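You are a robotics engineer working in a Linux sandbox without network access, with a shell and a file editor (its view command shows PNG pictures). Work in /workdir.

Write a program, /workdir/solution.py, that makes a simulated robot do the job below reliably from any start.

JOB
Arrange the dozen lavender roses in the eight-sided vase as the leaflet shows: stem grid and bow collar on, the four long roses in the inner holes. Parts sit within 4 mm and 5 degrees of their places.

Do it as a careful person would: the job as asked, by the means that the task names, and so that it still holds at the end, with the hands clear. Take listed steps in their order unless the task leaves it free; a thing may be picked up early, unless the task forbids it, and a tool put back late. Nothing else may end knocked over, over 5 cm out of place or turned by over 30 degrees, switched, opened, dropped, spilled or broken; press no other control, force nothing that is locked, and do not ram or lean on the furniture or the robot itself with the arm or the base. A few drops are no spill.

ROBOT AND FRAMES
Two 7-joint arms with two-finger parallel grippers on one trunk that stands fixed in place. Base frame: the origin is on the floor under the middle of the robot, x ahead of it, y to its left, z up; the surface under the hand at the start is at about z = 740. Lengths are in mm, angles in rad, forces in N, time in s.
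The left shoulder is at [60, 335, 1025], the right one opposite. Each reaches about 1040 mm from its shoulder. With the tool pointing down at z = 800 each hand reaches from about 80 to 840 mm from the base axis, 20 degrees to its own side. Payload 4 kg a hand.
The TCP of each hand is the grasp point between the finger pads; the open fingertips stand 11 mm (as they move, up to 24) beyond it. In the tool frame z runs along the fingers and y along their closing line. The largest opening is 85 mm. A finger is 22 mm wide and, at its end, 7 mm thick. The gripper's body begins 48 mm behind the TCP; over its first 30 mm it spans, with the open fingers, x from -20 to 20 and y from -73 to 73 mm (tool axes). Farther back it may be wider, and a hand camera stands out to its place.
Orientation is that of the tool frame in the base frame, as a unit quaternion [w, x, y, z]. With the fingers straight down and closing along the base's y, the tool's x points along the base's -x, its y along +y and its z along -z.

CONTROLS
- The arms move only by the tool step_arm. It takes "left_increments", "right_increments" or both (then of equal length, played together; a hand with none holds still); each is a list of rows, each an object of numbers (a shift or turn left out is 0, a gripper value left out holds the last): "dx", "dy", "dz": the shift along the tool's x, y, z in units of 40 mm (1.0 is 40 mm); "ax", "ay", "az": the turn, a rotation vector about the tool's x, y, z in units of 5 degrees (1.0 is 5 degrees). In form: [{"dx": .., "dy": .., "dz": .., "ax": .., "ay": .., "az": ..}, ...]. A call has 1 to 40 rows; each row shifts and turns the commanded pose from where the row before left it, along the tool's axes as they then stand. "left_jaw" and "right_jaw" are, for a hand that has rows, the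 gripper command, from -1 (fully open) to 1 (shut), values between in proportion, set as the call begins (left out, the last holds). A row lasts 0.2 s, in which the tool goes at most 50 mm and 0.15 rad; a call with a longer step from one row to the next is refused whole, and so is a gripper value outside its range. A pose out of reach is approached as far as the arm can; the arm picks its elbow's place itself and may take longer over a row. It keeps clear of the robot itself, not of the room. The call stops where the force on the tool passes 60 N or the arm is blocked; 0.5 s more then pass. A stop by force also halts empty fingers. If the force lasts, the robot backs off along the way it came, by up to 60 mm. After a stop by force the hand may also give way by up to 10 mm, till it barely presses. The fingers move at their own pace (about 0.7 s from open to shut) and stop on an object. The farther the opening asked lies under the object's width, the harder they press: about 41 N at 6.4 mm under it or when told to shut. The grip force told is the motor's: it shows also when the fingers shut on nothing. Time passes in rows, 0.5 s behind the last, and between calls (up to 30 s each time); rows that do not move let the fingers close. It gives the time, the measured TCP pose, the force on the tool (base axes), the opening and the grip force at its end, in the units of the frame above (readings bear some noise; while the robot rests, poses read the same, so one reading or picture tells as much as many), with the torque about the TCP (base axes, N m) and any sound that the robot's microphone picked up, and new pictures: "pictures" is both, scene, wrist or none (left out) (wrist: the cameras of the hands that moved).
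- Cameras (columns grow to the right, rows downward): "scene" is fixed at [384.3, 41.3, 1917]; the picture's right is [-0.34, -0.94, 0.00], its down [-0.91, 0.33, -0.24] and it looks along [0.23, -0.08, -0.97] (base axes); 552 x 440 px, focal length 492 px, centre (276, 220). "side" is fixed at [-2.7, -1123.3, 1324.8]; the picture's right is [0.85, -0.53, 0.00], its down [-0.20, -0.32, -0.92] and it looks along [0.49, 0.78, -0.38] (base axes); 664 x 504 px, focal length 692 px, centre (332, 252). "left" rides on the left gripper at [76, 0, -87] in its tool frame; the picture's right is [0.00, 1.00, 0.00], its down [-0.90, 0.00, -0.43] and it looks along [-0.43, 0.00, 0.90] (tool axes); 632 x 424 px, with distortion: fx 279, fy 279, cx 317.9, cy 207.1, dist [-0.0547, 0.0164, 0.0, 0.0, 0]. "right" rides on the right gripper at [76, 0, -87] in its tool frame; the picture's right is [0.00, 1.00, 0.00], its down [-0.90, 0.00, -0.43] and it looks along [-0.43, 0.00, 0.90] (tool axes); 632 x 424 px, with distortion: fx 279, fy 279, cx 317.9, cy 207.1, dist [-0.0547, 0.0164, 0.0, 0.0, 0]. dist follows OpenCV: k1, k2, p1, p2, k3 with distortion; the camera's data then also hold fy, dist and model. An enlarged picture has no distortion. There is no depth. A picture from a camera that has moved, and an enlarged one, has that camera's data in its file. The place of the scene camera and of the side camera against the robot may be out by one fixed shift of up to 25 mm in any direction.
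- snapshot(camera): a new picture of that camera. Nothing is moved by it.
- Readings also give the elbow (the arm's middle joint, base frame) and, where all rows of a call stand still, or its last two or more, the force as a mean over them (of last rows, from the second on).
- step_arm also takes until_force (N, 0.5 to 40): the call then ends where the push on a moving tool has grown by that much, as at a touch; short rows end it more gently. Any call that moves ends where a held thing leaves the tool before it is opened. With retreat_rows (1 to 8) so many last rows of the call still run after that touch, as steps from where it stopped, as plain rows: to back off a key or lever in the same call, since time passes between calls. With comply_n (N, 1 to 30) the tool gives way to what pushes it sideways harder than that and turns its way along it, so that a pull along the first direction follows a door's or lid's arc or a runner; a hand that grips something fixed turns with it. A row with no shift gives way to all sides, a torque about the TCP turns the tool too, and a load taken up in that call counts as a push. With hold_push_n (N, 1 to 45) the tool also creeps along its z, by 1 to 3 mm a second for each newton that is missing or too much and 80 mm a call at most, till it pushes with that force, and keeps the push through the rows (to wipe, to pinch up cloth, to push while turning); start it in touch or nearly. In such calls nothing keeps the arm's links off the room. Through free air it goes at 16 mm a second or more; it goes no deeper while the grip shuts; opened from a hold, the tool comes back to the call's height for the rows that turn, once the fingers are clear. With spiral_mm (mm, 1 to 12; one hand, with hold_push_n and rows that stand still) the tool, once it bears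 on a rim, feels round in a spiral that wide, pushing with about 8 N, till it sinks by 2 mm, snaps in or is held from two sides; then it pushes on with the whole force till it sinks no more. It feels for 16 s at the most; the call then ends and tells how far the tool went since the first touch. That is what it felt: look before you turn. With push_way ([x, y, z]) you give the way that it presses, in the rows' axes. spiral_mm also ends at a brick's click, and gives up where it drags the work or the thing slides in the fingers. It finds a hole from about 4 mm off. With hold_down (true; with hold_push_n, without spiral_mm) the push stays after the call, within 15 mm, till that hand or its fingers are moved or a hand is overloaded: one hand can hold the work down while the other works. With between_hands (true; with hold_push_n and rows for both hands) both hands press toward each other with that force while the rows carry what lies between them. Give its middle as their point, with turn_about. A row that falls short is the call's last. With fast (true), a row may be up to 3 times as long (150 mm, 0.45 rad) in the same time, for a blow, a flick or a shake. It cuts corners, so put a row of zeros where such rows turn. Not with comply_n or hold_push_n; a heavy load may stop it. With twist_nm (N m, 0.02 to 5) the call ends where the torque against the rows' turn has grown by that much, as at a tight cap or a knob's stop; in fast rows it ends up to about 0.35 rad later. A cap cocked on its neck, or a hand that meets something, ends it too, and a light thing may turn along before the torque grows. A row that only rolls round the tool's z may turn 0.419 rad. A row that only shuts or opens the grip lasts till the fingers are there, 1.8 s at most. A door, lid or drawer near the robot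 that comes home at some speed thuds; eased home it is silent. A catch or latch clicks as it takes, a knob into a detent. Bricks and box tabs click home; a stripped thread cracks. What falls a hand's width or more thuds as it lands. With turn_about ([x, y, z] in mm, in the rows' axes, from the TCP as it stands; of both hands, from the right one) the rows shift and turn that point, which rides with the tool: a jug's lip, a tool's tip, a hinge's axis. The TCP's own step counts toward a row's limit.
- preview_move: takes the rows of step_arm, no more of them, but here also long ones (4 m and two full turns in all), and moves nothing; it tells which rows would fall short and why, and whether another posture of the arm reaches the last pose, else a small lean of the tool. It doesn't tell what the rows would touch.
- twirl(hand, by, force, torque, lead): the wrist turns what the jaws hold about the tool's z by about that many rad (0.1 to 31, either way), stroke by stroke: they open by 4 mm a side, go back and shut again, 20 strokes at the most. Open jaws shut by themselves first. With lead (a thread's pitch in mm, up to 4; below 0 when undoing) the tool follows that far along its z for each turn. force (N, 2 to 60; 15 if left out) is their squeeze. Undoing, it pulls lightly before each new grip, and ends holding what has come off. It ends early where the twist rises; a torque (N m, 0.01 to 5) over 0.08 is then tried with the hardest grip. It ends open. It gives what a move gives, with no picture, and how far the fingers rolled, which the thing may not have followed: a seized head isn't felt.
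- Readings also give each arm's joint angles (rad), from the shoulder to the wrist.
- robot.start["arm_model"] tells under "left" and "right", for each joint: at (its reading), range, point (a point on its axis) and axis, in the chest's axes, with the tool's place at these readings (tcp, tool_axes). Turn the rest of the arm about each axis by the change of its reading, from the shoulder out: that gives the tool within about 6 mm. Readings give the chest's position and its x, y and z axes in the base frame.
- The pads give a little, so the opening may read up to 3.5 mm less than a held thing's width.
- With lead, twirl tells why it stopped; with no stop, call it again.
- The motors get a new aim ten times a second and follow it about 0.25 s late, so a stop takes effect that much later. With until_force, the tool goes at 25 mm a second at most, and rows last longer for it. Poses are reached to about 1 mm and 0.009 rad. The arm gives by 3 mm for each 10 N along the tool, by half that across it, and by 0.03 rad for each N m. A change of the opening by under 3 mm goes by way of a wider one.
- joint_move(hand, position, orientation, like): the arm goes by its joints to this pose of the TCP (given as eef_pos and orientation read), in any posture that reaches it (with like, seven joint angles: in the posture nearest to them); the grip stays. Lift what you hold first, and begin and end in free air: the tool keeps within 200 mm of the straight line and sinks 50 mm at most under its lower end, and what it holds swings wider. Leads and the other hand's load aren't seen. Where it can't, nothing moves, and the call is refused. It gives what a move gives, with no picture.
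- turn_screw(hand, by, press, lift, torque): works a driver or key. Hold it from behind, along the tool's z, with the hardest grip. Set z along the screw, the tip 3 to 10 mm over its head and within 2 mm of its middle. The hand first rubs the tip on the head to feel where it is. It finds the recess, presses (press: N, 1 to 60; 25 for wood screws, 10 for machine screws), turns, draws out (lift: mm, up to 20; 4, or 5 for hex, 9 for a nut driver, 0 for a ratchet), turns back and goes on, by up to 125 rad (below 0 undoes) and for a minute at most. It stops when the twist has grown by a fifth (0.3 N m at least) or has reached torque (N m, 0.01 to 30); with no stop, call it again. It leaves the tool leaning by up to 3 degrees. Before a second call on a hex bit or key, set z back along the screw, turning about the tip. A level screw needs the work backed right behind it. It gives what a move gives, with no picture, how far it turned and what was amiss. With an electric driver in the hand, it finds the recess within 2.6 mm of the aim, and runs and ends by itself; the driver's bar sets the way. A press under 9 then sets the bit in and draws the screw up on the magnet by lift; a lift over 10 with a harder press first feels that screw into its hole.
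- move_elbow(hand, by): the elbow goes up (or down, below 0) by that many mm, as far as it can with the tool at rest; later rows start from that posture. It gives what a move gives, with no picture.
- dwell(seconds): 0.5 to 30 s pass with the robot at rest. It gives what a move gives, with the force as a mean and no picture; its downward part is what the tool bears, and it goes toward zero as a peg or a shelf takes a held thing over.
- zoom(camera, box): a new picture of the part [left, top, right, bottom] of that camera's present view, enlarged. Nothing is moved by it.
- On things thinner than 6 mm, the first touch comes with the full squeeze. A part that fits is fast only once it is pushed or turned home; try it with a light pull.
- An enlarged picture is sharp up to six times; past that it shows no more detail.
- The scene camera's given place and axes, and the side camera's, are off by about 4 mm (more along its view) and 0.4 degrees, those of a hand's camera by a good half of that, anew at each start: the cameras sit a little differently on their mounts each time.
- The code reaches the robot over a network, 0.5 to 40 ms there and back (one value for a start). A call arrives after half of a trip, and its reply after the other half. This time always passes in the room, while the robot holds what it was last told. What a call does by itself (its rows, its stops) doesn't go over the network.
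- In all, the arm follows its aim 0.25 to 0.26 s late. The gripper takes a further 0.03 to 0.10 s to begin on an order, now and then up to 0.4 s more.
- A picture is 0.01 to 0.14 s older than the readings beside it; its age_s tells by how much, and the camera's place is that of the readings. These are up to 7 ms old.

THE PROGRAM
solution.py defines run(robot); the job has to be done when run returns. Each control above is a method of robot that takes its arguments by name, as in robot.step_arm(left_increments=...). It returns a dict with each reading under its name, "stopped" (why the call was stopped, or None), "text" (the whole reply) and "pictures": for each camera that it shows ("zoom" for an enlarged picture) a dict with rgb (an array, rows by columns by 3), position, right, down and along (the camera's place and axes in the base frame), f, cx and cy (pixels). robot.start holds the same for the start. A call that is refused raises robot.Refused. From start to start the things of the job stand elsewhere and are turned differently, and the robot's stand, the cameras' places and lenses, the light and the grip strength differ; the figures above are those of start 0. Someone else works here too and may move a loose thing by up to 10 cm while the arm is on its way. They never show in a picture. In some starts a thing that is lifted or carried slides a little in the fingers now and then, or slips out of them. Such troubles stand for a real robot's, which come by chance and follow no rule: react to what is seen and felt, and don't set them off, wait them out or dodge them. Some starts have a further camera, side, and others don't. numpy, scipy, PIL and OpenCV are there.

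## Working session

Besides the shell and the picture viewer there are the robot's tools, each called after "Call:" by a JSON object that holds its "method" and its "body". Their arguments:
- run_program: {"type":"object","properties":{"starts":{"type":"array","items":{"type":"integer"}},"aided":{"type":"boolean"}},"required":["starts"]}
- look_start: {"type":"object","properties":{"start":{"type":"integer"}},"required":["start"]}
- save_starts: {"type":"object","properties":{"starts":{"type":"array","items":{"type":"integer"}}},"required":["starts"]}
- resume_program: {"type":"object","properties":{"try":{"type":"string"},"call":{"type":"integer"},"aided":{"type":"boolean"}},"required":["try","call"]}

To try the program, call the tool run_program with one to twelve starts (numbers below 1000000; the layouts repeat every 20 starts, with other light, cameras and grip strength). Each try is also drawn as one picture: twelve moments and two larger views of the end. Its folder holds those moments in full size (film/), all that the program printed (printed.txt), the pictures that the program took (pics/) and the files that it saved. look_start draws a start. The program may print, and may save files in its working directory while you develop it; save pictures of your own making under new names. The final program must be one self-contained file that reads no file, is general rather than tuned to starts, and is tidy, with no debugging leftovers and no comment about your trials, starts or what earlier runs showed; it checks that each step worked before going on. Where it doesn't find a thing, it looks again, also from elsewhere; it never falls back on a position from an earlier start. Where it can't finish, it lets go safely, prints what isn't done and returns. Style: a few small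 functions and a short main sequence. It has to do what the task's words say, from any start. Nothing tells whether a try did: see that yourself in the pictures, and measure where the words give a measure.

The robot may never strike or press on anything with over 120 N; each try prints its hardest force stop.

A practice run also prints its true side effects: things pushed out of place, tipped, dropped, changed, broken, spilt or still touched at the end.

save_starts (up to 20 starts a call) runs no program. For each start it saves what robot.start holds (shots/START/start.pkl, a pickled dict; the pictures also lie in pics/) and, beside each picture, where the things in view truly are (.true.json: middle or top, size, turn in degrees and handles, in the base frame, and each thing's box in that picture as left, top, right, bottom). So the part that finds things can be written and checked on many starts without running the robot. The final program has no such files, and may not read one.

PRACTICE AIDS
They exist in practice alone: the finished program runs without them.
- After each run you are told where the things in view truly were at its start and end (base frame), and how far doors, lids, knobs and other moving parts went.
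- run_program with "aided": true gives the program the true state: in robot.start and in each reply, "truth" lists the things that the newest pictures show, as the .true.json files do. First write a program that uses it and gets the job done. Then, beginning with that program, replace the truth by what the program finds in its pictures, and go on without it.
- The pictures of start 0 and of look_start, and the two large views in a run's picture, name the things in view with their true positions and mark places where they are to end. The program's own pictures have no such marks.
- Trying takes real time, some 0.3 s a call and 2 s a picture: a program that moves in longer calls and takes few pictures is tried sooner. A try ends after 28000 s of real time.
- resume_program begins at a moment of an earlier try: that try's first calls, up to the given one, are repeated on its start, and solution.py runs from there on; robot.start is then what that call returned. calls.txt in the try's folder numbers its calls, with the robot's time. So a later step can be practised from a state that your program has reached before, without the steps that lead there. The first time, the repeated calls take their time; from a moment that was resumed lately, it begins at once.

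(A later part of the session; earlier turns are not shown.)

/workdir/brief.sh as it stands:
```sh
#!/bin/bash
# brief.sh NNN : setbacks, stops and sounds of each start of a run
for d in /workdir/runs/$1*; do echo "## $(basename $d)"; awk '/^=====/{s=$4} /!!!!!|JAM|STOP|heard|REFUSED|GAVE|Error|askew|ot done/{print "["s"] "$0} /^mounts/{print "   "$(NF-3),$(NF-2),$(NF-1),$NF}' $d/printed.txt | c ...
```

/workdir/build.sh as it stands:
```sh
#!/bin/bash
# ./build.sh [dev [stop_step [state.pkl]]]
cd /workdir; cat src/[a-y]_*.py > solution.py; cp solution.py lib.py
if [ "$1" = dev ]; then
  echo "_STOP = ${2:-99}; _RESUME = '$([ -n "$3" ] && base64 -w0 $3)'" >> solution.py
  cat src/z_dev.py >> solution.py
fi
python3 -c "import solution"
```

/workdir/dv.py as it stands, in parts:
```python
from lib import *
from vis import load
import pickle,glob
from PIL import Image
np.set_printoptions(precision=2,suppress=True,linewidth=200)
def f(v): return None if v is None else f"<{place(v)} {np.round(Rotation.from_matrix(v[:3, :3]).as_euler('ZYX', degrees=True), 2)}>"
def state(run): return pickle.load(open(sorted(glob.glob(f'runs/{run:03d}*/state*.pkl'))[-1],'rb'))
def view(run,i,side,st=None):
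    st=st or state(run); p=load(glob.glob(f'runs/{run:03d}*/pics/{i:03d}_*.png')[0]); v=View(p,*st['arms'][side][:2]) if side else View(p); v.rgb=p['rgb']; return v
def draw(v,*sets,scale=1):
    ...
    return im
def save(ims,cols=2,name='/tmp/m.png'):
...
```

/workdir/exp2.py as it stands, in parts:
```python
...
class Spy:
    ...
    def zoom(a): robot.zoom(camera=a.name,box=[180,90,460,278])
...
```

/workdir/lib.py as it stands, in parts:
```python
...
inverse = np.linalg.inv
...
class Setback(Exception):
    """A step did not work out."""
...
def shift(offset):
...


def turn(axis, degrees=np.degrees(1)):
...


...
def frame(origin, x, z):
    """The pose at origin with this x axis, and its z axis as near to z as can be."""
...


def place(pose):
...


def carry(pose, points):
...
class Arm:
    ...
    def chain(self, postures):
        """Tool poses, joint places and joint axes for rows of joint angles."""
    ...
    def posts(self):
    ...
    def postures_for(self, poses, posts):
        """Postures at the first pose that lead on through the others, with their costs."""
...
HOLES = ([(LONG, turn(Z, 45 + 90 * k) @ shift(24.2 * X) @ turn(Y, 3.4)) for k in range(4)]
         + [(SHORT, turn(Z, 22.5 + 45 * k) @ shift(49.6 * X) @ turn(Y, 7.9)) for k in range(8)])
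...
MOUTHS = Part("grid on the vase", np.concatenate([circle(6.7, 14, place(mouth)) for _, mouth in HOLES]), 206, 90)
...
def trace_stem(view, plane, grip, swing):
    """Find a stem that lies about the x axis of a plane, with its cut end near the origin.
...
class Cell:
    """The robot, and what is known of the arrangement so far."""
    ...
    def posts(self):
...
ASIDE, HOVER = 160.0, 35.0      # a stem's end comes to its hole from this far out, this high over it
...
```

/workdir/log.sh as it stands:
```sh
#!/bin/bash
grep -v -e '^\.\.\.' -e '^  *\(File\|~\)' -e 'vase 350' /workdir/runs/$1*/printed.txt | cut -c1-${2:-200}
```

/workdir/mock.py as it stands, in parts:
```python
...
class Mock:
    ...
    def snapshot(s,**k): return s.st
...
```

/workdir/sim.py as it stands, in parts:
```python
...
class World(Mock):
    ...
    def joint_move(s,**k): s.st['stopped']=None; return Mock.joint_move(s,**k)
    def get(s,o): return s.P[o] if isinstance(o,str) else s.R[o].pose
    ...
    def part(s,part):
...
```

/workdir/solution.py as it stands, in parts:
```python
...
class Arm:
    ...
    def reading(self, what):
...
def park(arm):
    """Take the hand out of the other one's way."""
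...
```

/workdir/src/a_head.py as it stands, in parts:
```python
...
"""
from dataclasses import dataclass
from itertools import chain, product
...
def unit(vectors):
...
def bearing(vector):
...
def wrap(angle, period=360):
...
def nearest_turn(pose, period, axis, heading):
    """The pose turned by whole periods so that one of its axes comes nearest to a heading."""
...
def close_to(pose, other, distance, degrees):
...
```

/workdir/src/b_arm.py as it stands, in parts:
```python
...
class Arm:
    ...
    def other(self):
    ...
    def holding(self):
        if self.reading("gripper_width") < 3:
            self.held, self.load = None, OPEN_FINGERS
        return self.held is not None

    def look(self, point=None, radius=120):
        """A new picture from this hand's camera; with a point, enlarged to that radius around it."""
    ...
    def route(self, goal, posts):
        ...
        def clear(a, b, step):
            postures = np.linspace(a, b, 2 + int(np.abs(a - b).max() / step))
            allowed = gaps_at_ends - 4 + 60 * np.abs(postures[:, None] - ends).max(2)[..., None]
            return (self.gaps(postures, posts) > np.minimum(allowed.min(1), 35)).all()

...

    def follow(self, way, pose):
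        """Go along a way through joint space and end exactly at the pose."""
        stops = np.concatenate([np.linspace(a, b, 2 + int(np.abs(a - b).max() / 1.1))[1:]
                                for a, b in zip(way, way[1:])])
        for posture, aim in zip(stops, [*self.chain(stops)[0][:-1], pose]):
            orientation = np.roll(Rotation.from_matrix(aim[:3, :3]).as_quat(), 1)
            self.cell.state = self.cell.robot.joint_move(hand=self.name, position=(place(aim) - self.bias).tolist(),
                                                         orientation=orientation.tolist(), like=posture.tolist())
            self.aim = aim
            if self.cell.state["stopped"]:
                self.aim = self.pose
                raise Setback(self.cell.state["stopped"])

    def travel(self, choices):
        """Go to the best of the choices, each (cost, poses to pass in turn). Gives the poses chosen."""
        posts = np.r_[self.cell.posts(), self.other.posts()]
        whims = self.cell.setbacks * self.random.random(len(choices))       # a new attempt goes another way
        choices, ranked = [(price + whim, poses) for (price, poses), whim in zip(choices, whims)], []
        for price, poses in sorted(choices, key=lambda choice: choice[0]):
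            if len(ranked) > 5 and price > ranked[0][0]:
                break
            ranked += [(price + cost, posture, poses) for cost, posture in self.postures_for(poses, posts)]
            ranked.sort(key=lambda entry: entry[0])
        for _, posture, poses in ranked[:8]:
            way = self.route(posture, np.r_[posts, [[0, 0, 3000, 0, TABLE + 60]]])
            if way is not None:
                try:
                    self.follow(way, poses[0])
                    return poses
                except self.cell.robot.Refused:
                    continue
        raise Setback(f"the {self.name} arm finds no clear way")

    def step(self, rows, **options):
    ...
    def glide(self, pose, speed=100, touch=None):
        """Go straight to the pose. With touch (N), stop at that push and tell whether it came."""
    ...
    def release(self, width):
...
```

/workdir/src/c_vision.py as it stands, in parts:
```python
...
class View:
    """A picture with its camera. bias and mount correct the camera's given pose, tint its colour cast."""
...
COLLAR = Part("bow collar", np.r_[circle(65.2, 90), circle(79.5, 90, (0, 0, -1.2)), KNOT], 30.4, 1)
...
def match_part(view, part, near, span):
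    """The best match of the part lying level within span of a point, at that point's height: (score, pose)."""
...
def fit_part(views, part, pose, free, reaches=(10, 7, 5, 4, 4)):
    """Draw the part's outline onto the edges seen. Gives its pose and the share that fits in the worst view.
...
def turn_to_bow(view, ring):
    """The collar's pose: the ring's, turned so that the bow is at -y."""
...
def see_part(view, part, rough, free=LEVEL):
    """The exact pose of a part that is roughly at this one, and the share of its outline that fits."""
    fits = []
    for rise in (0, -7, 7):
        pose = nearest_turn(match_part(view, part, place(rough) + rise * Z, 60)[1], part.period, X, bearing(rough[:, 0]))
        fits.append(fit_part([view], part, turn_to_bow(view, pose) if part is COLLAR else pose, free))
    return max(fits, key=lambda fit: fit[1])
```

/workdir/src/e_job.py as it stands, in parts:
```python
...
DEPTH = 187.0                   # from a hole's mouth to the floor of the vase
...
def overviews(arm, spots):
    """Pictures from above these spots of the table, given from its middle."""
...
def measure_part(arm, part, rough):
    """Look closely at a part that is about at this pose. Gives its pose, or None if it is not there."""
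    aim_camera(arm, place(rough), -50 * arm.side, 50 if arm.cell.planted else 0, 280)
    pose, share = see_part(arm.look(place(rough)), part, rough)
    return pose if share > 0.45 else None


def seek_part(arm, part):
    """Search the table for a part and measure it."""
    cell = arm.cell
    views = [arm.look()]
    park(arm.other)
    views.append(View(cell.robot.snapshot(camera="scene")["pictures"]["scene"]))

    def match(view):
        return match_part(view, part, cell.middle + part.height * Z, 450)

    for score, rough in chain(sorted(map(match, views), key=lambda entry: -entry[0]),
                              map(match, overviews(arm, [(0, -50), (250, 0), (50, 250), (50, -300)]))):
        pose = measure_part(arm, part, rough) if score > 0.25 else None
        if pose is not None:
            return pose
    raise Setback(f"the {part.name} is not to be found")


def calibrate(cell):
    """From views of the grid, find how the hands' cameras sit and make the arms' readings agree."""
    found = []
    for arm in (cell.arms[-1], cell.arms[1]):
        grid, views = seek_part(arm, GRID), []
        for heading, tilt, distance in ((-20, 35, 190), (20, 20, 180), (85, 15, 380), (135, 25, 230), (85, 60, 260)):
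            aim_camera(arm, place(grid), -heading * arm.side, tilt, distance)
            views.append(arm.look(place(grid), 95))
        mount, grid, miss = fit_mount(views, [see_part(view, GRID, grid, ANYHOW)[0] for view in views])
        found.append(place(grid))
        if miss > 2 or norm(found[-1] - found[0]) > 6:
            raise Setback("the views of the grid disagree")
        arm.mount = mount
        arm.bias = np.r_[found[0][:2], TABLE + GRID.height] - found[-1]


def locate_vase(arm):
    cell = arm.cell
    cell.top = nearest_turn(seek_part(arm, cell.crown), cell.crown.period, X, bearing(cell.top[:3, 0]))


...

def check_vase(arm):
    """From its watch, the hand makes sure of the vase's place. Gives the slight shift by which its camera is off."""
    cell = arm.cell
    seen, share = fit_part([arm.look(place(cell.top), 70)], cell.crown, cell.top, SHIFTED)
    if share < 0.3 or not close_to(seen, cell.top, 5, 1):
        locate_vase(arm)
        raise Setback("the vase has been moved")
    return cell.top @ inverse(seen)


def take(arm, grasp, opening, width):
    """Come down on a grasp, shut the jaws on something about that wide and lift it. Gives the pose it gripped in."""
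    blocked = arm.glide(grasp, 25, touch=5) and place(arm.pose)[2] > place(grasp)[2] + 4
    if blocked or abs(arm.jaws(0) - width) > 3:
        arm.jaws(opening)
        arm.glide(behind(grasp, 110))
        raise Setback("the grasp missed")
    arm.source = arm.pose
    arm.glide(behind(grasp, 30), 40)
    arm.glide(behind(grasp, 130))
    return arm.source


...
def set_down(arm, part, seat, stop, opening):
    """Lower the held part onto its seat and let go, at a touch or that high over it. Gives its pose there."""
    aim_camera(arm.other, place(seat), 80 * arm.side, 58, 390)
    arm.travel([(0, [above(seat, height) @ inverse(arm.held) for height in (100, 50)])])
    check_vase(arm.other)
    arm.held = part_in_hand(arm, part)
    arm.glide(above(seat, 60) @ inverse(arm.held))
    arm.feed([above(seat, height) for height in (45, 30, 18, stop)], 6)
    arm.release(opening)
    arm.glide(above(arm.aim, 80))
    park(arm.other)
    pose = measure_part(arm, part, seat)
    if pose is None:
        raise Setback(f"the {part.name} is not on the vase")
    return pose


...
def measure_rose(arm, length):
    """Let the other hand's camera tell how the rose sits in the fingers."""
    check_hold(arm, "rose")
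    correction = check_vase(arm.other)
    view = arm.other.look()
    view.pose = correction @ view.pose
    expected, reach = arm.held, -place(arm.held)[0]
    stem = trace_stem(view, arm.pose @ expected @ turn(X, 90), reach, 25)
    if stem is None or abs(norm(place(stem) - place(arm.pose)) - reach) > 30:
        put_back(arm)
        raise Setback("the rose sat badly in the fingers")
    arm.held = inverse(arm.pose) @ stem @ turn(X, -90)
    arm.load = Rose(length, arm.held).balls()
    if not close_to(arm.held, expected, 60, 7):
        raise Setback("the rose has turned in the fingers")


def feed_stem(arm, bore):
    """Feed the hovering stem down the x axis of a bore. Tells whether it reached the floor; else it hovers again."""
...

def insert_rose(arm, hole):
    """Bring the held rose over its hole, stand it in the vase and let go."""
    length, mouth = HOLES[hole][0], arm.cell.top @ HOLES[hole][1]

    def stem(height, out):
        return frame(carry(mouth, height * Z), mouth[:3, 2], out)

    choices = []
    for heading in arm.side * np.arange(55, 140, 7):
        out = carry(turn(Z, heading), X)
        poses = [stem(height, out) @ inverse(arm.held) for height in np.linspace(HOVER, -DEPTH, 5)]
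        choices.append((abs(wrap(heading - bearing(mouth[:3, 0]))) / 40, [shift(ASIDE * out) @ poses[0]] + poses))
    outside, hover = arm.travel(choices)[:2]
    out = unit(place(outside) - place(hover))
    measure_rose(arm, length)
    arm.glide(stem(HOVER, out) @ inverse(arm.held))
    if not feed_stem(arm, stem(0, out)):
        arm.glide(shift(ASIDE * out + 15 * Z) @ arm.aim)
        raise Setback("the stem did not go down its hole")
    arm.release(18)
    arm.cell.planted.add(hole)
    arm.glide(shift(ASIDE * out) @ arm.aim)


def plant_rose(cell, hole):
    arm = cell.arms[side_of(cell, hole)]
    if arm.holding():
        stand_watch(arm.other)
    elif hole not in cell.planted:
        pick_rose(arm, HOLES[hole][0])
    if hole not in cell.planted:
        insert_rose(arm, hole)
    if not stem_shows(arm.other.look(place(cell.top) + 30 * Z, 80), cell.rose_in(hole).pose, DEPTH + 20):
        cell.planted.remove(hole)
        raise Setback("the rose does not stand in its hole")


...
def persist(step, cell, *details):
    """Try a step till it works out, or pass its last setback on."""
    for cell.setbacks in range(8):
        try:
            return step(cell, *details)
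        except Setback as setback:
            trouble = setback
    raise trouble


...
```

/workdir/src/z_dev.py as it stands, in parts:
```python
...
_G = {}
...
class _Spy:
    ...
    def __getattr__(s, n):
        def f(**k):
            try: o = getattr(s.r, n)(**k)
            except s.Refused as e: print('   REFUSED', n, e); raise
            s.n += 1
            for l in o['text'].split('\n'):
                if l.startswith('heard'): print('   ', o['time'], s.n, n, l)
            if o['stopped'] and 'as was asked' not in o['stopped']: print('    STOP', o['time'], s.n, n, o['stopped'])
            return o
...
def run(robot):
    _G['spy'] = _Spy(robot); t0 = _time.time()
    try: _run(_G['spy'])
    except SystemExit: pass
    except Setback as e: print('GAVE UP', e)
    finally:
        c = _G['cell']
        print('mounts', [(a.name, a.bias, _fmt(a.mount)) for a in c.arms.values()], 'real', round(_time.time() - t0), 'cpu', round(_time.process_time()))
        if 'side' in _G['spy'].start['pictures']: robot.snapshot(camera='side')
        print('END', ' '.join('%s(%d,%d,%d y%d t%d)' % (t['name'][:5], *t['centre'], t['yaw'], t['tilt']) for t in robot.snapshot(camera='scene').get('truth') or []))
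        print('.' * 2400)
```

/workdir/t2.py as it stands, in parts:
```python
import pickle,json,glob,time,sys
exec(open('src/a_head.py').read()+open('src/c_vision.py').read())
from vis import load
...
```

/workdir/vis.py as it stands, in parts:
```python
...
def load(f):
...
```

```bash
cd /workdir && cat runs/023*/calls.txt; python3 - <<'EOF'
from sim import *
c=Cell(Mock(1)); arm=c.arms[-1]
mouth = shift([441, 143, 946]) @ turn(Z, 4.7) @ HOLES[10][1]
held = shift([-300, 0, 12]) @ turn(X, 180)
for heading in (-118,-104, -90, -76,  -62):
    out = carry(turn(Z, heading), X)
    pose = shift(ASIDE * out) @ frame(carry(mouth, HOVER * Z), mouth[:3, 2], out) @ inverse(held)
    for cc,q in arm.postures_for([pose], c.posts())[:2]: print(heading,round(cc,1),q,place(pose),arm.chain(q[None])[1][0,3])
print(c.state['arm_model']['right']['range'])
EOF
```

```text
1 3.8 s joint_move
2 7.1 s joint_move
3 10.1 s joint_move
-118 3.1 [-1.65  0.51 -1.94  2.32 -1.85  0.71  2.38] [ 403.89  -93.85 1276.89] [  29.34 -529.96 1394.13]
-118 3.1 [-1.53  0.65 -1.98  2.32 -1.94  0.52  2.51] [ 403.89  -93.85 1276.89] [  56.02 -580.36 1363.35]
-104 1.5 [-0.56  0.19 -0.36  2.07 -1.63  1.56  2.15] [ 443.01 -108.87 1276.58] [ 120.48 -374.78 1438.87]
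-104 1.5 [-0.58  0.19 -0.38  2.07 -1.63  1.55  2.15] [ 443.01 -108.87 1276.58] [ 120.14 -376.57 1438.72]
-90 1.3 [-0.94  0.76 -1.25  1.71 -1.11  1.15  1.93] [ 484.63 -113.98 1276.36] [ 220.21 -566.55 1333.82]
-90 1.3 [-0.93  0.73 -1.2   1.71 -1.14  1.18  1.94] [ 484.63 -113.98 1276.36] [ 218.12 -556.76 1342.13]
-76 1.1 [-0.69  1.02 -1.31  1.3  -0.76  1.31  1.65] [ 526.25 -108.87 1276.22] [ 327.18 -563.71 1250.74]
-76 1.1 [-0.68  0.99 -1.25  1.3  -0.81  1.34  1.68] [ 526.25 -108.87 1276.22] [ 323.78 -556.01 1262.26]
-62 1.2 [-0.36  1.17 -1.29  0.74 -0.62  1.69  1.44] [ 565.42  -93.83 1276.17] [ 417.68 -474.41 1192.72]
-62 1.2 [-0.36  1.18 -1.29  0.74 -0.62  1.69  1.44] [ 565.42  -93.83 1276.17] [ 417.78 -474.54 1192.4 ]
[[-3.05433, 3.05433], [-2.19911, 2.19911], [-3.05433, 3.05433], [0.03491, 2.53073], [-3.05433, 3.05433], [-2.04204, 2.04204], [-3.05433, 3.05433]]
```

```bash
cd /workdir && ./build.sh && cat >> solution.py <<'EOF'

def run(robot):
    np.set_printoptions(precision=2, suppress=True, linewidth=200)
    cell = Cell(robot); arm = cell.arms[-1]; park(arm.other)
    def jm(q, like=True):
        aim = arm.chain(q[None])[0][0]; now = arm.reading("joint angles"); t = cell.state["time"]
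        try:
            cell.state = robot.joint_move(hand="right", position=place(aim).tolist(), orientation=np.roll(Rotation.from_matrix(aim[:3, :3]).as_quat(), 1).tolist(), **({"like": q.tolist()} if like else {}))
            print("ok ", q, place(aim).round(), np.abs(arm.reading("joint angles") - q).max().round(2), round(cell.state["time"] - t, 1)); return True
        except robot.Refused as e:
            print("REF", q, place(aim).round(), np.abs(now - q).max().round(2), like, str(e)[:30]); return False
    for goal in ([-0.56, 0.19, -0.36, 2.07, -1.63, 1.56, 2.15], [-0.94, 0.76, -1.25, 1.71, -1.11, 1.15, 1.93], [-0.69, 1.02, -1.31, 1.3, -0.76, 1.31, 1.65], [-0.36, 1.17, -1.29, 0.74, -0.62, 1.69, 1.44]):
        goal = np.array(goal)
        if not jm(goal):
            for q in np.linspace(arm.reading("joint angles"), goal, 5)[1:]:
                jm(q)
        print()
EOF
```

```text
(no output)
```

Call:
{"method": "run_program", "body": {"starts": [1], "aided": true}}

```text
start 1: the program ran to its end; ended at 23 s after 14 calls; force stops 0; side effects: none; picture: runs/024_start1/film.png
truly, at the start (base frame, mm): eight-sided vase middle [441.0, 143.0, 840.0], turned -86.0 degrees; stem grid middle [292.0, 140.0, 774.0], turned -68.0 degrees; bow collar middle [630.0, 140.0, 755.0], turned 90.0 degrees; long lavender rose middle [596.0, 512.0, 754.0], turned 180.0 degrees; long lavender rose middle [596.0, 423.0, 754.0], turned 180.0 degrees; long lavender rose middle [596.0, -143.0, 754.0], turned 180.0 degrees; long lavender rose middle [596.0, -232.0, 754.0], turned 180.0 degrees; short lavender rose middle [474.0, 468.0, 754.0], turned 0.0 degrees; short lavender rose middle [474.0, 378.0, 754.0], turned 0.0 degrees; short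 lavender rose middle [474.0, 318.0, 754.0], turned 0.0 degrees; short lavender rose middle [474.0, 258.0, 754.0], turned 0.0 degrees; short lavender rose middle [474.0, 22.0, 754.0], turned 0.0 degrees; short lavender rose middle [474.0, -38.0, 754.0], turned 0.0 degrees; short lavender rose middle [474.0, -98.0, 754.0], turned 0.0 degrees; short lavender rose middle [474.0, -188.0, 754.0], turned 0.0 degrees
truly, at the end (base frame, mm): eight-sided vase middle [441.0, 143.0, 840.0], turned -86.0 degrees; stem grid middle [292.0, 140.0, 774.0], turned -68.0 degrees; bow collar middle [630.0, 140.0, 755.0], turned 90.0 degrees; long lavender rose middle [596.0, 512.0, 754.0], turned 180.0 degrees; long lavender rose middle [596.0, 423.0, 754.0], turned 180.0 degrees; long lavender rose middle [596.0, -143.0, 754.0], turned 180.0 degrees; long lavender rose middle [596.0, -232.0, 754.0], turned 180.0 degrees; short lavender rose middle [474.0, 468.0, 754.0], turned 0.0 degrees; short lavender rose middle [474.0, 378.0, 754.0], turned 0.0 degrees; short lavender rose middle [474.0, 318.0, 754.0], turned 0.0 degrees; short lavender rose middle [474.0, 258.0, 754.0], turned 0.0 degrees; short lavender rose middle [474.0, 22.0, 754.0], turned 0.0 degrees; short lavender rose middle [474.0, -38.0, 754.0], turned 0.0 degrees; short lavender rose middle [474.0, -98.0, 754.0], turned 0.0 degrees; short lavender rose middle [474.0, -188.0, 754.0], turned 0.0 degrees; ribbon dispenser leaflet middle [380.0, 796.0, 853.0], turned 180.0 degrees
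REF [-0.56  0.19 -0.36  2.07 -1.63  1.56  2.15] [ 443. -109. 1275.] 1.63 True it found no way there; nothing
ok  [ 0.46  0.3  -0.08  1.47 -0.41  1.54  2.3 ] [ 325.  -28. 1089.] 0.04 1.8
ok  [ 0.12  0.26 -0.18  1.67 -0.82  1.55  2.25] [ 315.  -23. 1132.] 0.01 1.9
ok  [-0.22  0.23 -0.27  1.87 -1.22  1.55  2.2 ] [ 362.  -35. 1204.] 0.01 1.9
ok  [-0.56  0.19 -0.36  2.07 -1.63  1.56  2.15] [ 443. -109. 1275.] 0.05 1.9

ok  [-0.94  0.76 -1.25  1.71 -1.11  1.15  1.93] [ 484. -114. 1278.] 0.62 1.6

ok  [-0.69  1.02 -1.31  1.3  -0.76  1.31  1.65] [ 526. -109. 1275.] 0.66 1.7

REF [-0.36  1.17 -1.29  0.74 -0.62  1.69  1.44] [ 565.  -94. 1278.] 0.64 True it found no way there; nothing
ok  [-0.45  0.85 -0.81  1.17 -1.08  1.67  1.76] [ 518.  -92. 1276.] 0.01 1.2
ok  [-0.42  0.96 -0.97  1.03 -0.92  1.68  1.66] [ 521.  -86. 1278.] 0.01 1.1
ok  [-0.39  1.06 -1.13  0.88 -0.77  1.68  1.55] [ 537.  -87. 1280.] 0.0 1.2
ok  [-0.36  1.17 -1.29  0.74 -0.62  1.69  1.44] [ 565.  -94. 1278.] 0.01 1.1
```

```bash
cd /workdir && python3 - <<'EOF'
s=open('src/b_arm.py').read()
a=s.index('    def follow('); b=s.index('    def travel(')
s=s[:a]+'''    def follow(self, way, pose, hop):
        """Go along a way through joint space and end exactly at the pose. A refused hop is split up."""
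        stops = np.concatenate([np.linspace(a, b, 2 + int(np.abs(a - b).max() / hop))[1:]
                                for a, b in zip(way, way[1:])])
        for posture, aim in zip(stops, [*self.chain(stops)[0][:-1], pose]):
            orientation = np.roll(Rotation.from_matrix(aim[:3, :3]).as_quat(), 1)
            try:
                self.cell.state = self.cell.robot.joint_move(hand=self.name, position=(place(aim) - self.bias).tolist(),
                                                             orientation=orientation.tolist(), like=posture.tolist())
            except self.cell.robot.Refused:
                if hop < 0.1:
                    raise
                self.follow([self.reading("joint angles"), posture], aim, hop / 3)
            self.aim = self.pose if self.cell.state["stopped"] else aim
            if self.cell.state["stopped"]:
                raise Setback(self.cell.state["stopped"])

'''+s[b:]
s=s.replace('''                try:
                    self.follow(way, poses[0])
                    return poses
                except self.cell.robot.Refused:
                    continue
''','''                self.follow(way, poses[0], 0.7 if self.holding() else 1.1)
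                return poses
''')
s=s.replace('self.reading("gripper_width") < 3:','self.reading("gripper_width") < 1.5:')
open('src/b_arm.py','w').write(s)
s=open('src/e_job.py').read()
s=s.replace("        except Setback as setback:\n            trouble = setback\n    raise trouble","        except (Setback, cell.robot.Refused) as setback:\n            trouble = setback\n    raise Setback(trouble)")
open('src/e_job.py','w').write(s)
s=open('dv.py').read()
s=s.replace("{run:03d}*","{run}*")
open('dv.py','w').write(s)
EOF
./build.sh; python3 - <<'EOF'
from dv import *
import os
print([os.path.basename(f) for f in sorted(glob.glob('runs/022*/pics/[45]*.png')) if 494<int(os.path.basename(f)[:3])<535])
st=pickle.load(open(glob.glob('runs/022*/state12*')[0],'rb'))
ims=[]
for i in (497,504,499,506):
    v=view('022',i,-1,st); ims.append(v.rgb[::-1,::-1])
v=view('022',[int(os.path.basename(f)[:3]) for f in sorted(glob.glob('runs/022*/pics/5[23]*zoom.png'))][0],-1,st); ims.append(draw(v,carry(st['top'],MOUTHS.outline[:,0]))[::-1,::-1])
save(ims)
EOF
```

```text
['496_zoom.png', '497_right.png', '499_zoom.png', '503_zoom.png', '504_right.png', '506_zoom.png', '513_zoom.png', '516_left.png', '523_left.png', '531_zoom.png', '532_right.png']
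```

View /tmp/m.png

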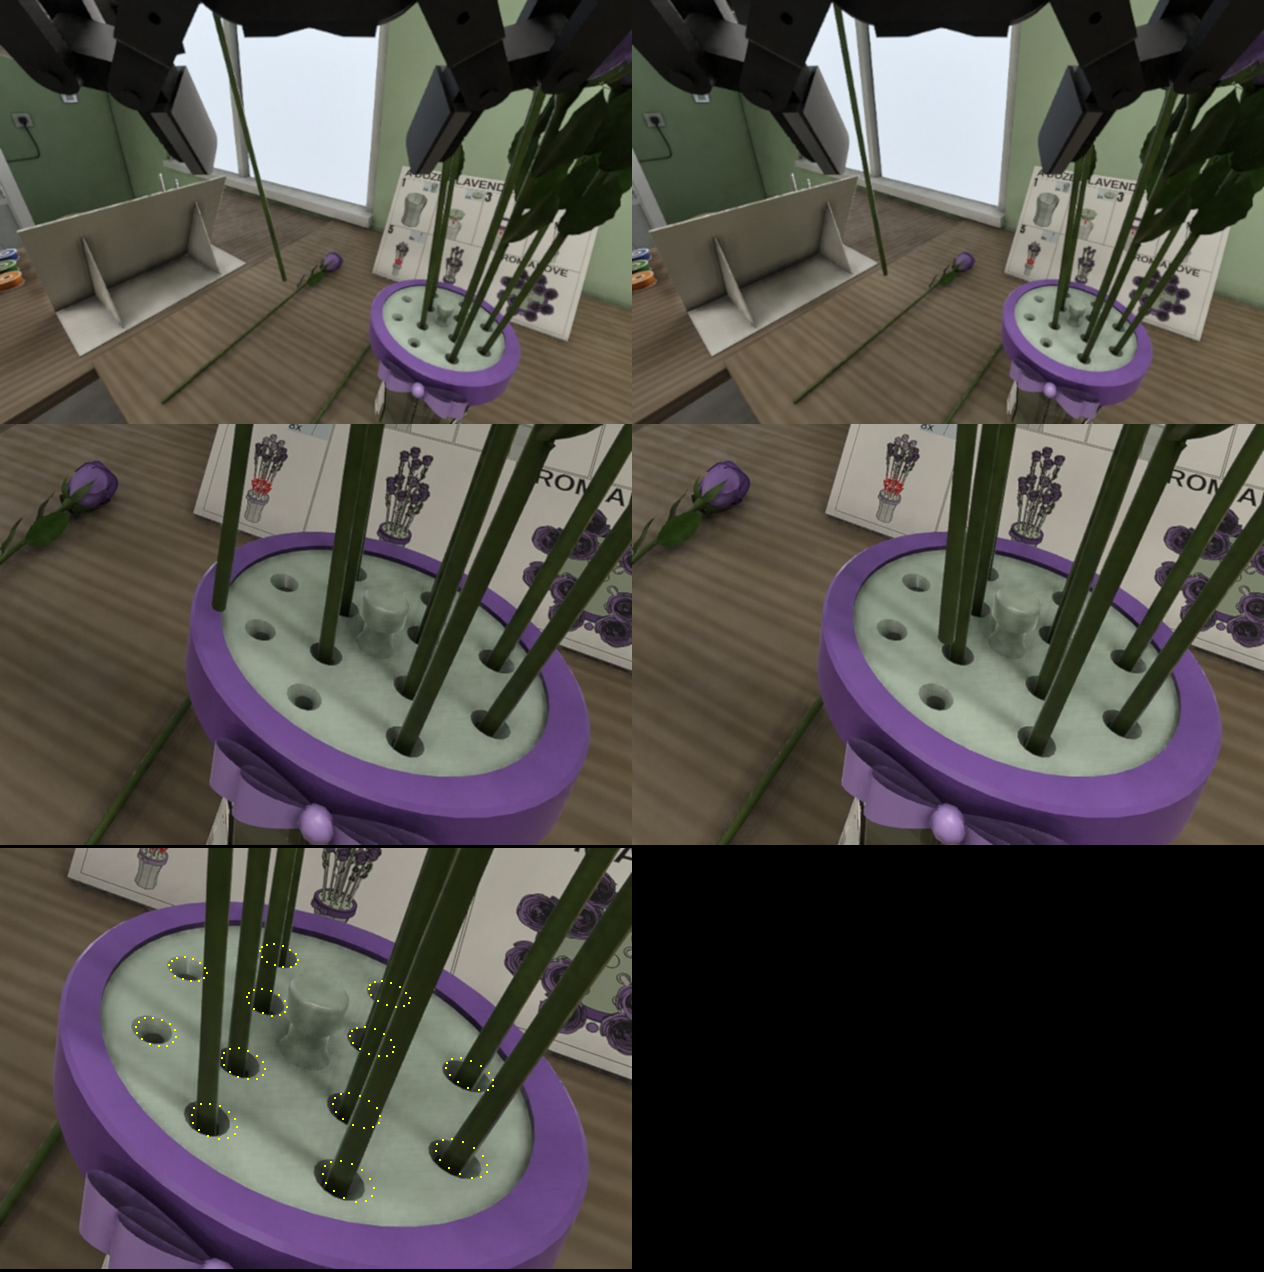

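```bash
cd /workdir && python3 - <<'EOF'
s=open('src/c_vision.py').read()
a=s.index('    fits = []\n    for rise')
s=s[:a]+'''    matches = [match_part(view, part, place(rough) + rise * Z, 60)[1] for rise in (0, -7, 7)]
    poses = [rough] + [nearest_turn(pose, part.period, X, bearing(rough[:, 0])) for pose in matches]
    return max((fit_part([view], part, turn_to_bow(view, pose) if part is COLLAR else pose, free) for pose in poses),
               key=lambda fit: fit[1])


'''
open('src/c_vision.py','w').write(s)
s=open('src/b_arm.py').read()
s=s.replace("gaps_at_ends - 4 + 60 *","gaps_at_ends - 4 + 35 *")
open('src/b_arm.py','w').write(s)
s=open('src/e_job.py').read()
a=s.index('def seek_part'); b=s.index('def calibrate')
s=s[:a]+'''def sightings(arm, part):
    """Matches of the part in ever more pictures of the table."""
    def match(view):
        return match_part(view, part, arm.cell.middle + part.height * Z, 450)

    at_once = [match(arm.look()), match(View(arm.cell.robot.snapshot(camera="scene")["pictures"]["scene"]))]
    yield from sorted(at_once, key=lambda entry: -entry[0])
    yield from map(match, overviews(arm, [(0, -50), (250, 0), (50, 250), (50, -300)]))


def seek_part(arm, part, last_seen=()):
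    """Search for a part, first where it was last seen, and measure it."""
    park(arm.other)
    for rough in chain(last_seen, (pose for score, pose in sightings(arm, part) if score > 0.25)):
        with suppress(Setback):
            return measure_part(arm, part, rough)
    raise Setback(f"the {part.name} is not to be found")


'''+s[b:]
s=s.replace('''    """Look closely at a part that is about at this pose. Gives its pose, or None if it is not there."""''','''    """Look closely at a part that is about at this pose, and give its exact pose."""''')
s=s.replace('''    return pose if share > 0.45 else None
''','''    if share < 0.45:
        raise Setback(f"the {part.name} is not where it should be")
    return pose
''')
s=s.replace('''    pose = measure_part(arm, part, seat)
    if pose is None:
        raise Setback(f"the {part.name} is not on the vase")
    return pose
''','''    return measure_part(arm, part, seat)
''')
s=s.replace("seek_part(arm, cell.crown), cell.crown.period, X, bearing(cell.top[:3, 0]))","seek_part(arm, cell.crown, [cell.top]), cell.crown.period, X, bearing(cell.top[:, 0]))")
a=s.index('def check_vase'); b=s.index('def take(')
s=s[:a]+'''def check_vase(arm):
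    """From its watch, the hand makes sure of the vase's place. Gives the pose that it sees the top in."""
    cell = arm.cell
    seen, share = see_part(arm.look(place(cell.top), 70), cell.crown, cell.top)
    if share < 0.3 or not close_to(seen, cell.top, 7, 5):
        locate_vase(arm)
        raise Setback("the vase has been moved")
    return seen


'''+s[b:]
s=s.replace('''    correction = check_vase(arm.other)
    view = arm.other.look()
    view.pose = correction @ view.pose
''','').replace("trace_stem(view, arm.pose @ expected","trace_stem(arm.other.look(), arm.pose @ expected")
a=s.index('def insert_rose'); b=s.index('def plant_rose')
s=s[:a]+'''def insert_rose(arm, hole):
    """Bring the held rose over its hole, stand it in the vase and let go."""
    cell, (length, mouth) = arm.cell, HOLES[hole]

    def stem(height, out):
        return frame(carry(cell.top @ mouth, height * Z), (cell.top @ mouth)[:3, 2], out)

    choices = []
    for heading in arm.side * np.arange(55, 140, 7):
        out = carry(turn(Z, heading), X)
        poses = [stem(height, out) @ inverse(arm.held) for height in np.linspace(HOVER, -DEPTH, 5)]
        cost = abs(wrap(heading - bearing((cell.top @ mouth)[:, 0]))) / 40
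        choices.append((cost, [shift(ASIDE * out) @ poses[0]] + poses))
    outside, hover = arm.travel(choices)[:2]
    out = unit(place(outside) - place(hover))
    cell.top = check_vase(arm.other)
    measure_rose(arm, length)
    arm.glide(stem(HOVER, out) @ inverse(arm.held))
    if not feed_stem(arm, stem(0, out)):
        arm.glide(shift(ASIDE * out + 15 * Z) @ arm.aim)
        raise Setback("the stem did not go down its hole")
    arm.release(18)
    cell.planted.add(hole)
    arm.glide(shift(ASIDE * out) @ arm.aim)


'''+s[b:]
open('src/e_job.py','w').write(s)
s=open('src/a_head.py').read()
s=s.replace("from dataclasses","from contextlib import suppress\nfrom dataclasses")
open('src/a_head.py','w').write(s)
s=open('src/z_dev.py').read()
s=s.replace("print('.' * 2400)","print('\\n' * 2600)")
s=s.replace("            if o['stopped'] and 'as was","""            for h in ('left', 'right'):
                w, was = o.get(h + '_gripper_width'), _G.get('w' + h, 85)
                if w is not None and abs(w - was) > 1.8:
                    _G['w' + h] = w
                    if h + '_jaw' not in k: print('    WIDTH', o['time'], s.n, n, h, was, '->', w, o[h + '_eef_pos'])
            if o['stopped'] and 'as was""")
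open('src/z_dev.py','w').write(s)
EOF
sed -i "s/-e '^\\\\.\\\\.\\\\.'/-e '^\$' -e '^\\\\.\\\\.\\\\.'/" log.sh; sed -i 's/JAM|STOP/JAM|WIDTH|STOP/' brief.sh; cat log.sh; ./build.sh; python3 sim.py 0,3 0; ./build.sh dev
```

```text
#!/bin/bash
grep -v -e '^$' -e '^\.\.\.' -e '^  *\(File\|~\)' -e 'vase 350' /workdir/runs/$1*/printed.txt | cut -c1-${2:-200}
0/0 [550. -10.] t=676.4 cpu=62 2:left arm finds no clear wa@fit_collar>pick_part x2
3/0 [500.  90.] t=643.5 cpu=60 
```

Call:
{"method": "run_program", "body": {"starts": [0,3,12], "aided": true}}

```text
start 0: the program ran to its end; ended at 920 s after 505 calls; force stops 0; side effects: none; picture: runs/025_start0/film.png
truly, at the start (base frame, mm): eight-sided vase middle [550.0, -10.0, 840.0], turned -68.0 degrees; stem grid middle [391.0, -12.0, 774.0], turned -70.0 degrees; bow collar middle [730.0, -10.0, 755.0], turned 90.0 degrees; long lavender rose middle [696.0, 362.0, 754.0], turned 180.0 degrees; long lavender rose middle [696.0, 273.0, 754.0], turned 180.0 degrees; long lavender rose middle [696.0, -293.0, 754.0], turned 180.0 degrees; long lavender rose middle [695.0, -382.0, 754.0], turned 180.0 degrees; short lavender rose middle [574.0, 318.0, 754.0], turned 0.0 degrees; short lavender rose middle [574.0, 228.0, 754.0], turned 0.0 degrees; short lavender rose middle [574.0, 168.0, 754.0], turned 0.0 degrees; short lavender rose middle [574.0, 108.0, 754.0], turned 0.0 degrees; short lavender rose middle [574.0, -128.0, 754.0], turned 0.0 degrees; short lavender rose middle [574.0, -188.0, 754.0], turned 0.0 degrees; short lavender rose middle [574.0, -248.0, 754.0], turned 0.0 degrees; short lavender rose middle [574.0, -338.0, 754.0], turned 0.0 degrees
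truly, at the end (base frame, mm): eight-sided vase middle [550.0, -10.0, 840.0], turned -67.0 degrees; stem grid middle [551.0, -11.0, 938.0], turned -67.0 degrees; bow collar middle [544.0, -13.0, 933.0], turned -68.0 degrees; long lavender rose middle [567.0, 23.0, 1108.0], turned -97.0 degrees; long lavender rose middle [519.0, 3.0, 1109.0], turned -83.0 degrees; long lavender rose middle [587.0, -25.0, 1108.0], turned 97.0 degrees; long lavender rose middle [541.0, -44.0, 1109.0], turned 76.0 degrees; short lavender rose middle [551.0, 48.0, 1007.0], turned -90.0 degrees; short lavender rose middle [610.0, -10.0, 1007.0], turned -97.0 degrees; short lavender rose middle [592.0, 31.0, 1007.0], turned -96.0 degrees; short lavender rose middle [509.0, 31.0, 1007.0], turned -66.0 degrees; short lavender rose middle [553.0, -70.0, 1007.0], turned 68.0 degrees; short lavender rose middle [594.0, -52.0, 1007.0], turned 96.0 degrees; short lavender rose middle [492.0, -12.0, 1007.0], turned 83.0 degrees; short lavender rose middle [510.0, -53.0, 1007.0], turned 85.0 degrees; folded baby t-shirt middle [563.0, -558.0, 775.0], turned -90.0 degrees

start 3: the program ran to its end; ended at 206 s after 112 calls; force stops 0; side effects: dz grid is still touched; picture: runs/025_start3/film.png
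truly, at the start (base frame, mm): eight-sided vase middle [500.0, 90.0, 840.0], turned -68.0 degrees; stem grid middle [340.0, 88.0, 774.0], turned -71.0 degrees; bow collar middle [680.0, 90.0, 755.0], turned 90.0 degrees; long lavender rose middle [646.0, 462.0, 754.0], turned 180.0 degrees; long lavender rose middle [646.0, 373.0, 754.0], turned 180.0 degrees; long lavender rose middle [646.0, -193.0, 754.0], turned 180.0 degrees; long lavender rose middle [646.0, -282.0, 754.0], turned 180.0 degrees; short lavender rose middle [524.0, 418.0, 754.0], turned 0.0 degrees; short lavender rose middle [524.0, 328.0, 754.0], turned 0.0 degrees; short lavender rose middle [524.0, 268.0, 754.0], turned 0.0 degrees; short lavender rose middle [524.0, 208.0, 754.0], turned 0.0 degrees; short lavender rose middle [524.0, -28.0, 754.0], turned 0.0 degrees; short lavender rose middle [524.0, -88.0, 754.0], turned 0.0 degrees; short lavender rose middle [524.0, -148.0, 754.0], turned 0.0 degrees; short lavender rose middle [524.0, -238.0, 754.0], turned 0.0 degrees
truly, at the end (base frame, mm): eight-sided vase middle [500.0, 90.0, 840.0], turned -68.0 degrees; stem grid middle [493.0, 87.0, 1038.0], turned -64.0 degrees; bow collar middle [680.0, 90.0, 755.0], turned 90.0 degrees; long lavender rose middle [646.0, 462.0, 754.0], turned 180.0 degrees; long lavender rose middle [646.0, 373.0, 754.0], turned 180.0 degrees; long lavender rose middle [646.0, -193.0, 754.0], turned 180.0 degrees; long lavender rose middle [646.0, -282.0, 754.0], turned 180.0 degrees; short lavender rose middle [524.0, 418.0, 754.0], turned 0.0 degrees; short lavender rose middle [524.0, 328.0, 754.0], turned 0.0 degrees; short lavender rose middle [524.0, 268.0, 754.0], turned 0.0 degrees; short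 lavender rose middle [524.0, 208.0, 754.0], turned 0.0 degrees; short lavender rose middle [524.0, -28.0, 754.0], turned 0.0 degrees; short lavender rose middle [524.0, -88.0, 754.0], turned 0.0 degrees; short lavender rose middle [524.0, -148.0, 754.0], turned 0.0 degrees; short lavender rose middle [524.0, -238.0, 754.0], turned 0.0 degrees

start 12: the program ran to its end; ended at 1171 s after 644 calls; force stops 0; side effects: none; picture: runs/025_start12/film.png
truly, at the start (base frame, mm): eight-sided vase middle [450.0, -10.0, 840.0], turned -68.0 degrees; stem grid middle [292.0, -10.0, 774.0], turned -68.0 degrees; bow collar middle [630.0, -10.0, 755.0], turned 90.0 degrees; long lavender rose middle [596.0, 362.0, 754.0], turned 180.0 degrees; long lavender rose middle [596.0, 273.0, 754.0], turned 180.0 degrees; long lavender rose middle [596.0, -293.0, 754.0], turned 180.0 degrees; long lavender rose middle [595.0, -382.0, 754.0], turned 180.0 degrees; short lavender rose middle [474.0, 318.0, 754.0], turned 0.0 degrees; short lavender rose middle [474.0, 228.0, 754.0], turned 0.0 degrees; short lavender rose middle [474.0, 168.0, 754.0], turned 0.0 degrees; short lavender rose middle [474.0, 108.0, 754.0], turned 0.0 degrees; short lavender rose middle [474.0, -128.0, 754.0], turned 0.0 degrees; short lavender rose middle [474.0, -188.0, 754.0], turned 0.0 degrees; short lavender rose middle [474.0, -248.0, 754.0], turned 0.0 degrees; short lavender rose middle [474.0, -338.0, 754.0], turned 0.0 degrees
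truly, at the end (base frame, mm): eight-sided vase middle [450.0, -10.0, 840.0], turned -68.0 degrees; stem grid middle [451.0, -10.0, 938.0], turned -67.0 degrees; bow collar middle [445.0, -13.0, 933.0], turned -68.0 degrees; long lavender rose middle [466.0, 22.0, 1109.0], turned -104.0 degrees; long lavender rose middle [416.0, 4.0, 1108.0], turned -90.0 degrees; long lavender rose middle [486.0, -23.0, 1109.0], turned 104.0 degrees; long lavender rose middle [439.0, -43.0, 1109.0], turned 83.0 degrees; short lavender rose middle [409.0, 32.0, 1007.0], turned -90.0 degrees; short lavender rose middle [510.0, -9.0, 1007.0], turned -110.0 degrees; short lavender rose middle [493.0, 32.0, 1007.0], turned -85.0 degrees; short lavender rose middle [451.0, 49.0, 1007.0], turned -66.0 degrees; short lavender rose middle [452.0, -69.0, 1007.0], turned 67.0 degrees; short lavender rose middle [494.0, -51.0, 1007.0], turned 104.0 degrees; short lavender rose middle [392.0, -10.0, 1007.0], turned 84.0 degrees; short lavender rose middle [410.0, -52.0, 1007.0], turned 91.0 degrees; folded baby t-shirt middle [463.0, -558.0, 775.0], turned -90.0 degrees
```

```bash
cd /workdir && ./brief.sh 025
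```

```text
## 025_start0
      1 [2] 164/85 !!!!! SETBACK the left arm finds no clear way
      1 [2] 168/89 !!!!! SETBACK the left arm finds no clear way
      1 [2]    REFUSED joint_move it found no way there; nothing moved
      1 [8]    REFUSED joint_move it found no way there; nothing moved
      1 [12]    REFUSED joint_move it found no way there; nothing moved
      1    real 1852 cpu 83
502 920.5 s snapshot
## 025_start12
      1 [8]    REFUSED joint_move it found no way there; nothing moved
      1 [9] 575/322 !!!!! SETBACK the stem did not go down its hole
      1 [12]    REFUSED joint_move it found no way there; nothing moved
      1 [12] 791/437 !!!!! SETBACK the rose sat badly in the fingers
      1 [12]    REFUSED joint_move it found no way there; nothing moved
      1 [12] 848/468 !!!!! SETBACK the rose sat badly in the fingers
      1 [12] 897/494 !!!!! SETBACK the rose sat badly in the fingers
      1 [12] 942/519 !!!!! SETBACK the rose sat badly in the fingers
      1 [12]     WIDTH 964.2 533 step_arm left 5.9 -> 0.0 [523.9, 176.0, 800.8]
      1 [12]     STOP 964.9 534 step_arm stopped in row 1 (left hand): the held thing left the tool; the commanded pose is now the measured one
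      1 [12] 965/534 !!!!! SETBACK stopped in row 1 (left hand): the held thing left the tool; the commanded pose is now the measured one
      1    real 2283 cpu 91
641 1171.0 s snapshot
## 025_start3
      1 [1] 150/71 !!!!! SETBACK the stem grid sits badly in the fingers
      1 [1] 155/76 !!!!! SETBACK the stem grid sits badly in the fingers
      1 [1] 160/81 !!!!! SETBACK the stem grid sits badly in the fingers
      1 [1] 165/86 !!!!! SETBACK the stem grid sits badly in the fingers
      1 [1] 170/91 !!!!! SETBACK the stem grid sits badly in the fingers
      1 [1] 176/96 !!!!! SETBACK the stem grid sits badly in the fingers
      1 [1] 182/101 !!!!! SETBACK the stem grid sits badly in the fingers
      1 [1] 203/110 !!!!! SETBACK the stem grid sits badly in the fingers
      1 [1] GAVE UP the stem grid sits badly in the fingers
      1    real 415 cpu 57
112 206.0 s snapshot
```

```bash
cd /workdir; ./log.sh 025_start3 170 | grep -v -e match_part -e 'glide touch False' | awk '/^=====/{s=$4} s==1' | head -14;  ./log.sh 025_start12 170 | grep -v -e match_part -e 'glide touch False' -e see_part -e '!!!' | awk '/^=====/{s=$4} s==9||s==12'; ls runs/025_start3/pics/*.png | tail -8; grep -n -c . runs/025_start12/calls.txt; ls runs/025_start12/pics/ | grep -E '^(5[0-9]|6[0-4]).*png' | tr '\n' ' '
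```

```text
===== 100/44 step 1 fit_grid () <[502.   92.1 940. ] [24.  0.  0.]>
108/47 see_part  vase -> (<[500.   89.6 938.6] [22.5  0.   0. ]> 0.87)
120/53 see_part  stem grid -> (<[339.9  87.9 782.3] [18.8  0.   0. ]> 0.91)
132/59 fit_part  stem grid -> (<[340.3  87.2 782.6] [18.8  0.   0. ]> 0.82)
138/63 take left 29 17 -> <[340.1  87.6 809.1] [-161.4    0.1 -179.9]>
      TRUE stem (340,89,905 y-71 t0)
150/69 see_part  vase -> (<[499.6  89.4 940.3] [23.  0.  0.]> 0.63)
      TRUE stem (493,87,1038 y-64 t28)
150/71 part_in_hand SETBACK the stem grid sits badly in the fingers
150/71 !!!!! SETBACK the stem grid sits badly in the fingers
155/74 see_part  vase -> (<[499.7  88.8 940.5] [23.1  0.   0. ]> 0.64)
155/76 part_in_hand SETBACK the stem grid sits badly in the fingers
155/76 !!!!! SETBACK the stem grid sits badly in the fingers
160/79 see_part  vase -> (<[499.7  88.9 940.5] [23.1  0.   0. ]> 0.67)
===== 537/299 step 9 plant_rose (8) <[452.6  -9.6 945.4] [22.6  0.   0. ]>
550/305 seek_rose right 499.00 -> (Rose499<[ 209.6 -340.4  743.4] [ 0.5 -2.5  0. ]> 305.00 0)
559/313 take right 19 6.30 -> <[ 513.3 -337.8  768. ] [   0.1   -2.6 -179.9]>
      TRUE short(468,-339,884 y0 t88)
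      TRUE short(389,-234,1242 y91 t8)
570/319 held <[-290.5    0.    12. ] [  0.   -0.1 180. ]>
573/321 stem_shows  45.00 -> False
      TRUE short(390,-79,1225 y90 t7)
575/322 insert_rose SETBACK the stem did not go down its hole
      TRUE short(390,-239,1239 y90 t7)
      TRUE short(390,-239,1224 y90 t7)
577/326 held <[-294.5    0.     3.9] [  0.   -0.5 180. ]>
580/328 stem_shows  45.00 -> True
      TRUE short(390,-73,1229 y90 t8)
    592/332 glide touch True [ 407.9  -60.5 1050.1] left [-2.4 -0.6 23.7] F [-0.6  0.3  0.7] w 6.1
595/334 insert_rose right 8 -> None
      TRUE short(410,-51,1007 y91 t9)
595/335 stem_shows  207.00 -> True
===== 739/408 step 12 plant_rose (4) <[452.9  -9.7 945.4] [22.9  0.   0. ]>
753/414 seek_rose left 499.00 -> (Rose499<[220.7 169.5 743.5] [-0.5 -2.5  0. ]> 316.00 0)
762/422 take left 19 6.30 -> <[535.  168.1 768.1] [  0.2  -2.3 180. ]>
      TRUE short(470,167,885 y0 t87)
   REFUSED joint_move it found no way there; nothing moved
      TRUE short(553,207,1234 y-104 t8)
791/437 put_back left -> None
791/437 held None
791/437 insert_rose SETBACK the rose sat badly in the fingers
808/444 seek_rose left 499.00 -> (Rose499<[220.7 167.1 743.5] [-0.1 -2.5  0. ]> 305.00 0)
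817/452 take left 19 6.30 -> <[524.4 168.  767.9] [  0.3  -2.5 180. ]>
   REFUSED joint_move it found no way there; nothing moved
848/468 put_back left -> None
848/468 held None
848/468 insert_rose SETBACK the rose sat badly in the fingers
864/475 seek_rose left 499.00 -> (Rose499<[220.7 314.8 743.5] [ 0.6 -2.5  0. ]> 305.00 0)
874/483 take left 19 6.30 -> <[525.6 317.4 767.5] [  0.2  -2.7 179.8]>
      TRUE short(468,315,884 y0 t88)
897/494 put_back left -> None
897/494 held None
897/494 insert_rose SETBACK the rose sat badly in the fingers
908/499 seek_rose left 499.00 -> (Rose499<[220.3 165.5 743.6] [ 0.3 -2.5  0. ]> 305.00 -12)
917/507 take left 19 6.30 -> <[524.5 170.2 769.7] [  0.4  -2.3 168. ]>
      TRUE short(469,194,880 y1 t87)
      TRUE short(571,201,1235 y-99 t8)
942/519 put_back left -> None
942/519 held None
942/519 insert_rose SETBACK the rose sat badly in the fingers
957/526 seek_rose left 499.00 -> (Rose499<[222.7 162.2 743.5] [ 0.7 -2.5  0. ]> 305.00 -12)
    WIDTH 964.2 533 step_arm left 5.9 -> 0.0 [523.9, 176.0, 800.8]
    STOP 964.9 534 step_arm stopped in row 1 (left hand): the held thing left the tool; the commanded pose is now the measured one
965/534 take SETBACK stopped in row 1 (left hand): the held thing left the tool; the commanded pose is now the measured one
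976/539 seek_rose left 499.00 -> (Rose499<[216.4 164.1 743.6] [ 0.7 -2.5  0. ]> 305.00 -12)
985/547 take left 19 6.30 -> <[521.  171.5 769.7] [  1.1  -2.4 168. ]>
      TRUE short(465,194,882 y1 t87)
      TRUE short(534,211,1236 y-85 t8)
993/552 held <[-297.5   -0.    14.2] [  0.   -0.3 180. ]>
995/554 stem_shows  45.00 -> True
      TRUE short(514,54,1229 y-84 t8)
    1007/558 glide touch True [ 501.2   52.  1051.7] left [ 1.8  1.9 23.6] F [-0.8  0.1  0.8] w 6.2
1010/560 insert_rose left 4 -> None
      TRUE short(493,32,1007 y-85 t9)
1010/561 stem_shows  207.00 -> True
runs/025_start3/pics/121_zoom.png
runs/025_start3/pics/122_left.png
runs/025_start3/pics/123_zoom.png
runs/025_start3/pics/132_zoom.png
runs/025_start3/pics/133_left.png
runs/025_start3/pics/134_zoom.png
runs/025_start3/pics/135_side.png
runs/025_start3/pics/136_scene.png
641
512_zoom.png 513_right.png 525_left.png 532_left.png 541_zoom.png 542_right.png 551_left.png 557_left.png 567_zoom.png 568_right.png 578_left.png 585_left.png 593_left.png 598_left.png 607_zoom.png 608_right.png 610_zoom.png 618_zoom.png 621_left.png 627_left.png 637_zoom.png 638_right.png 640_zoom.png 648_zoom.png 
```

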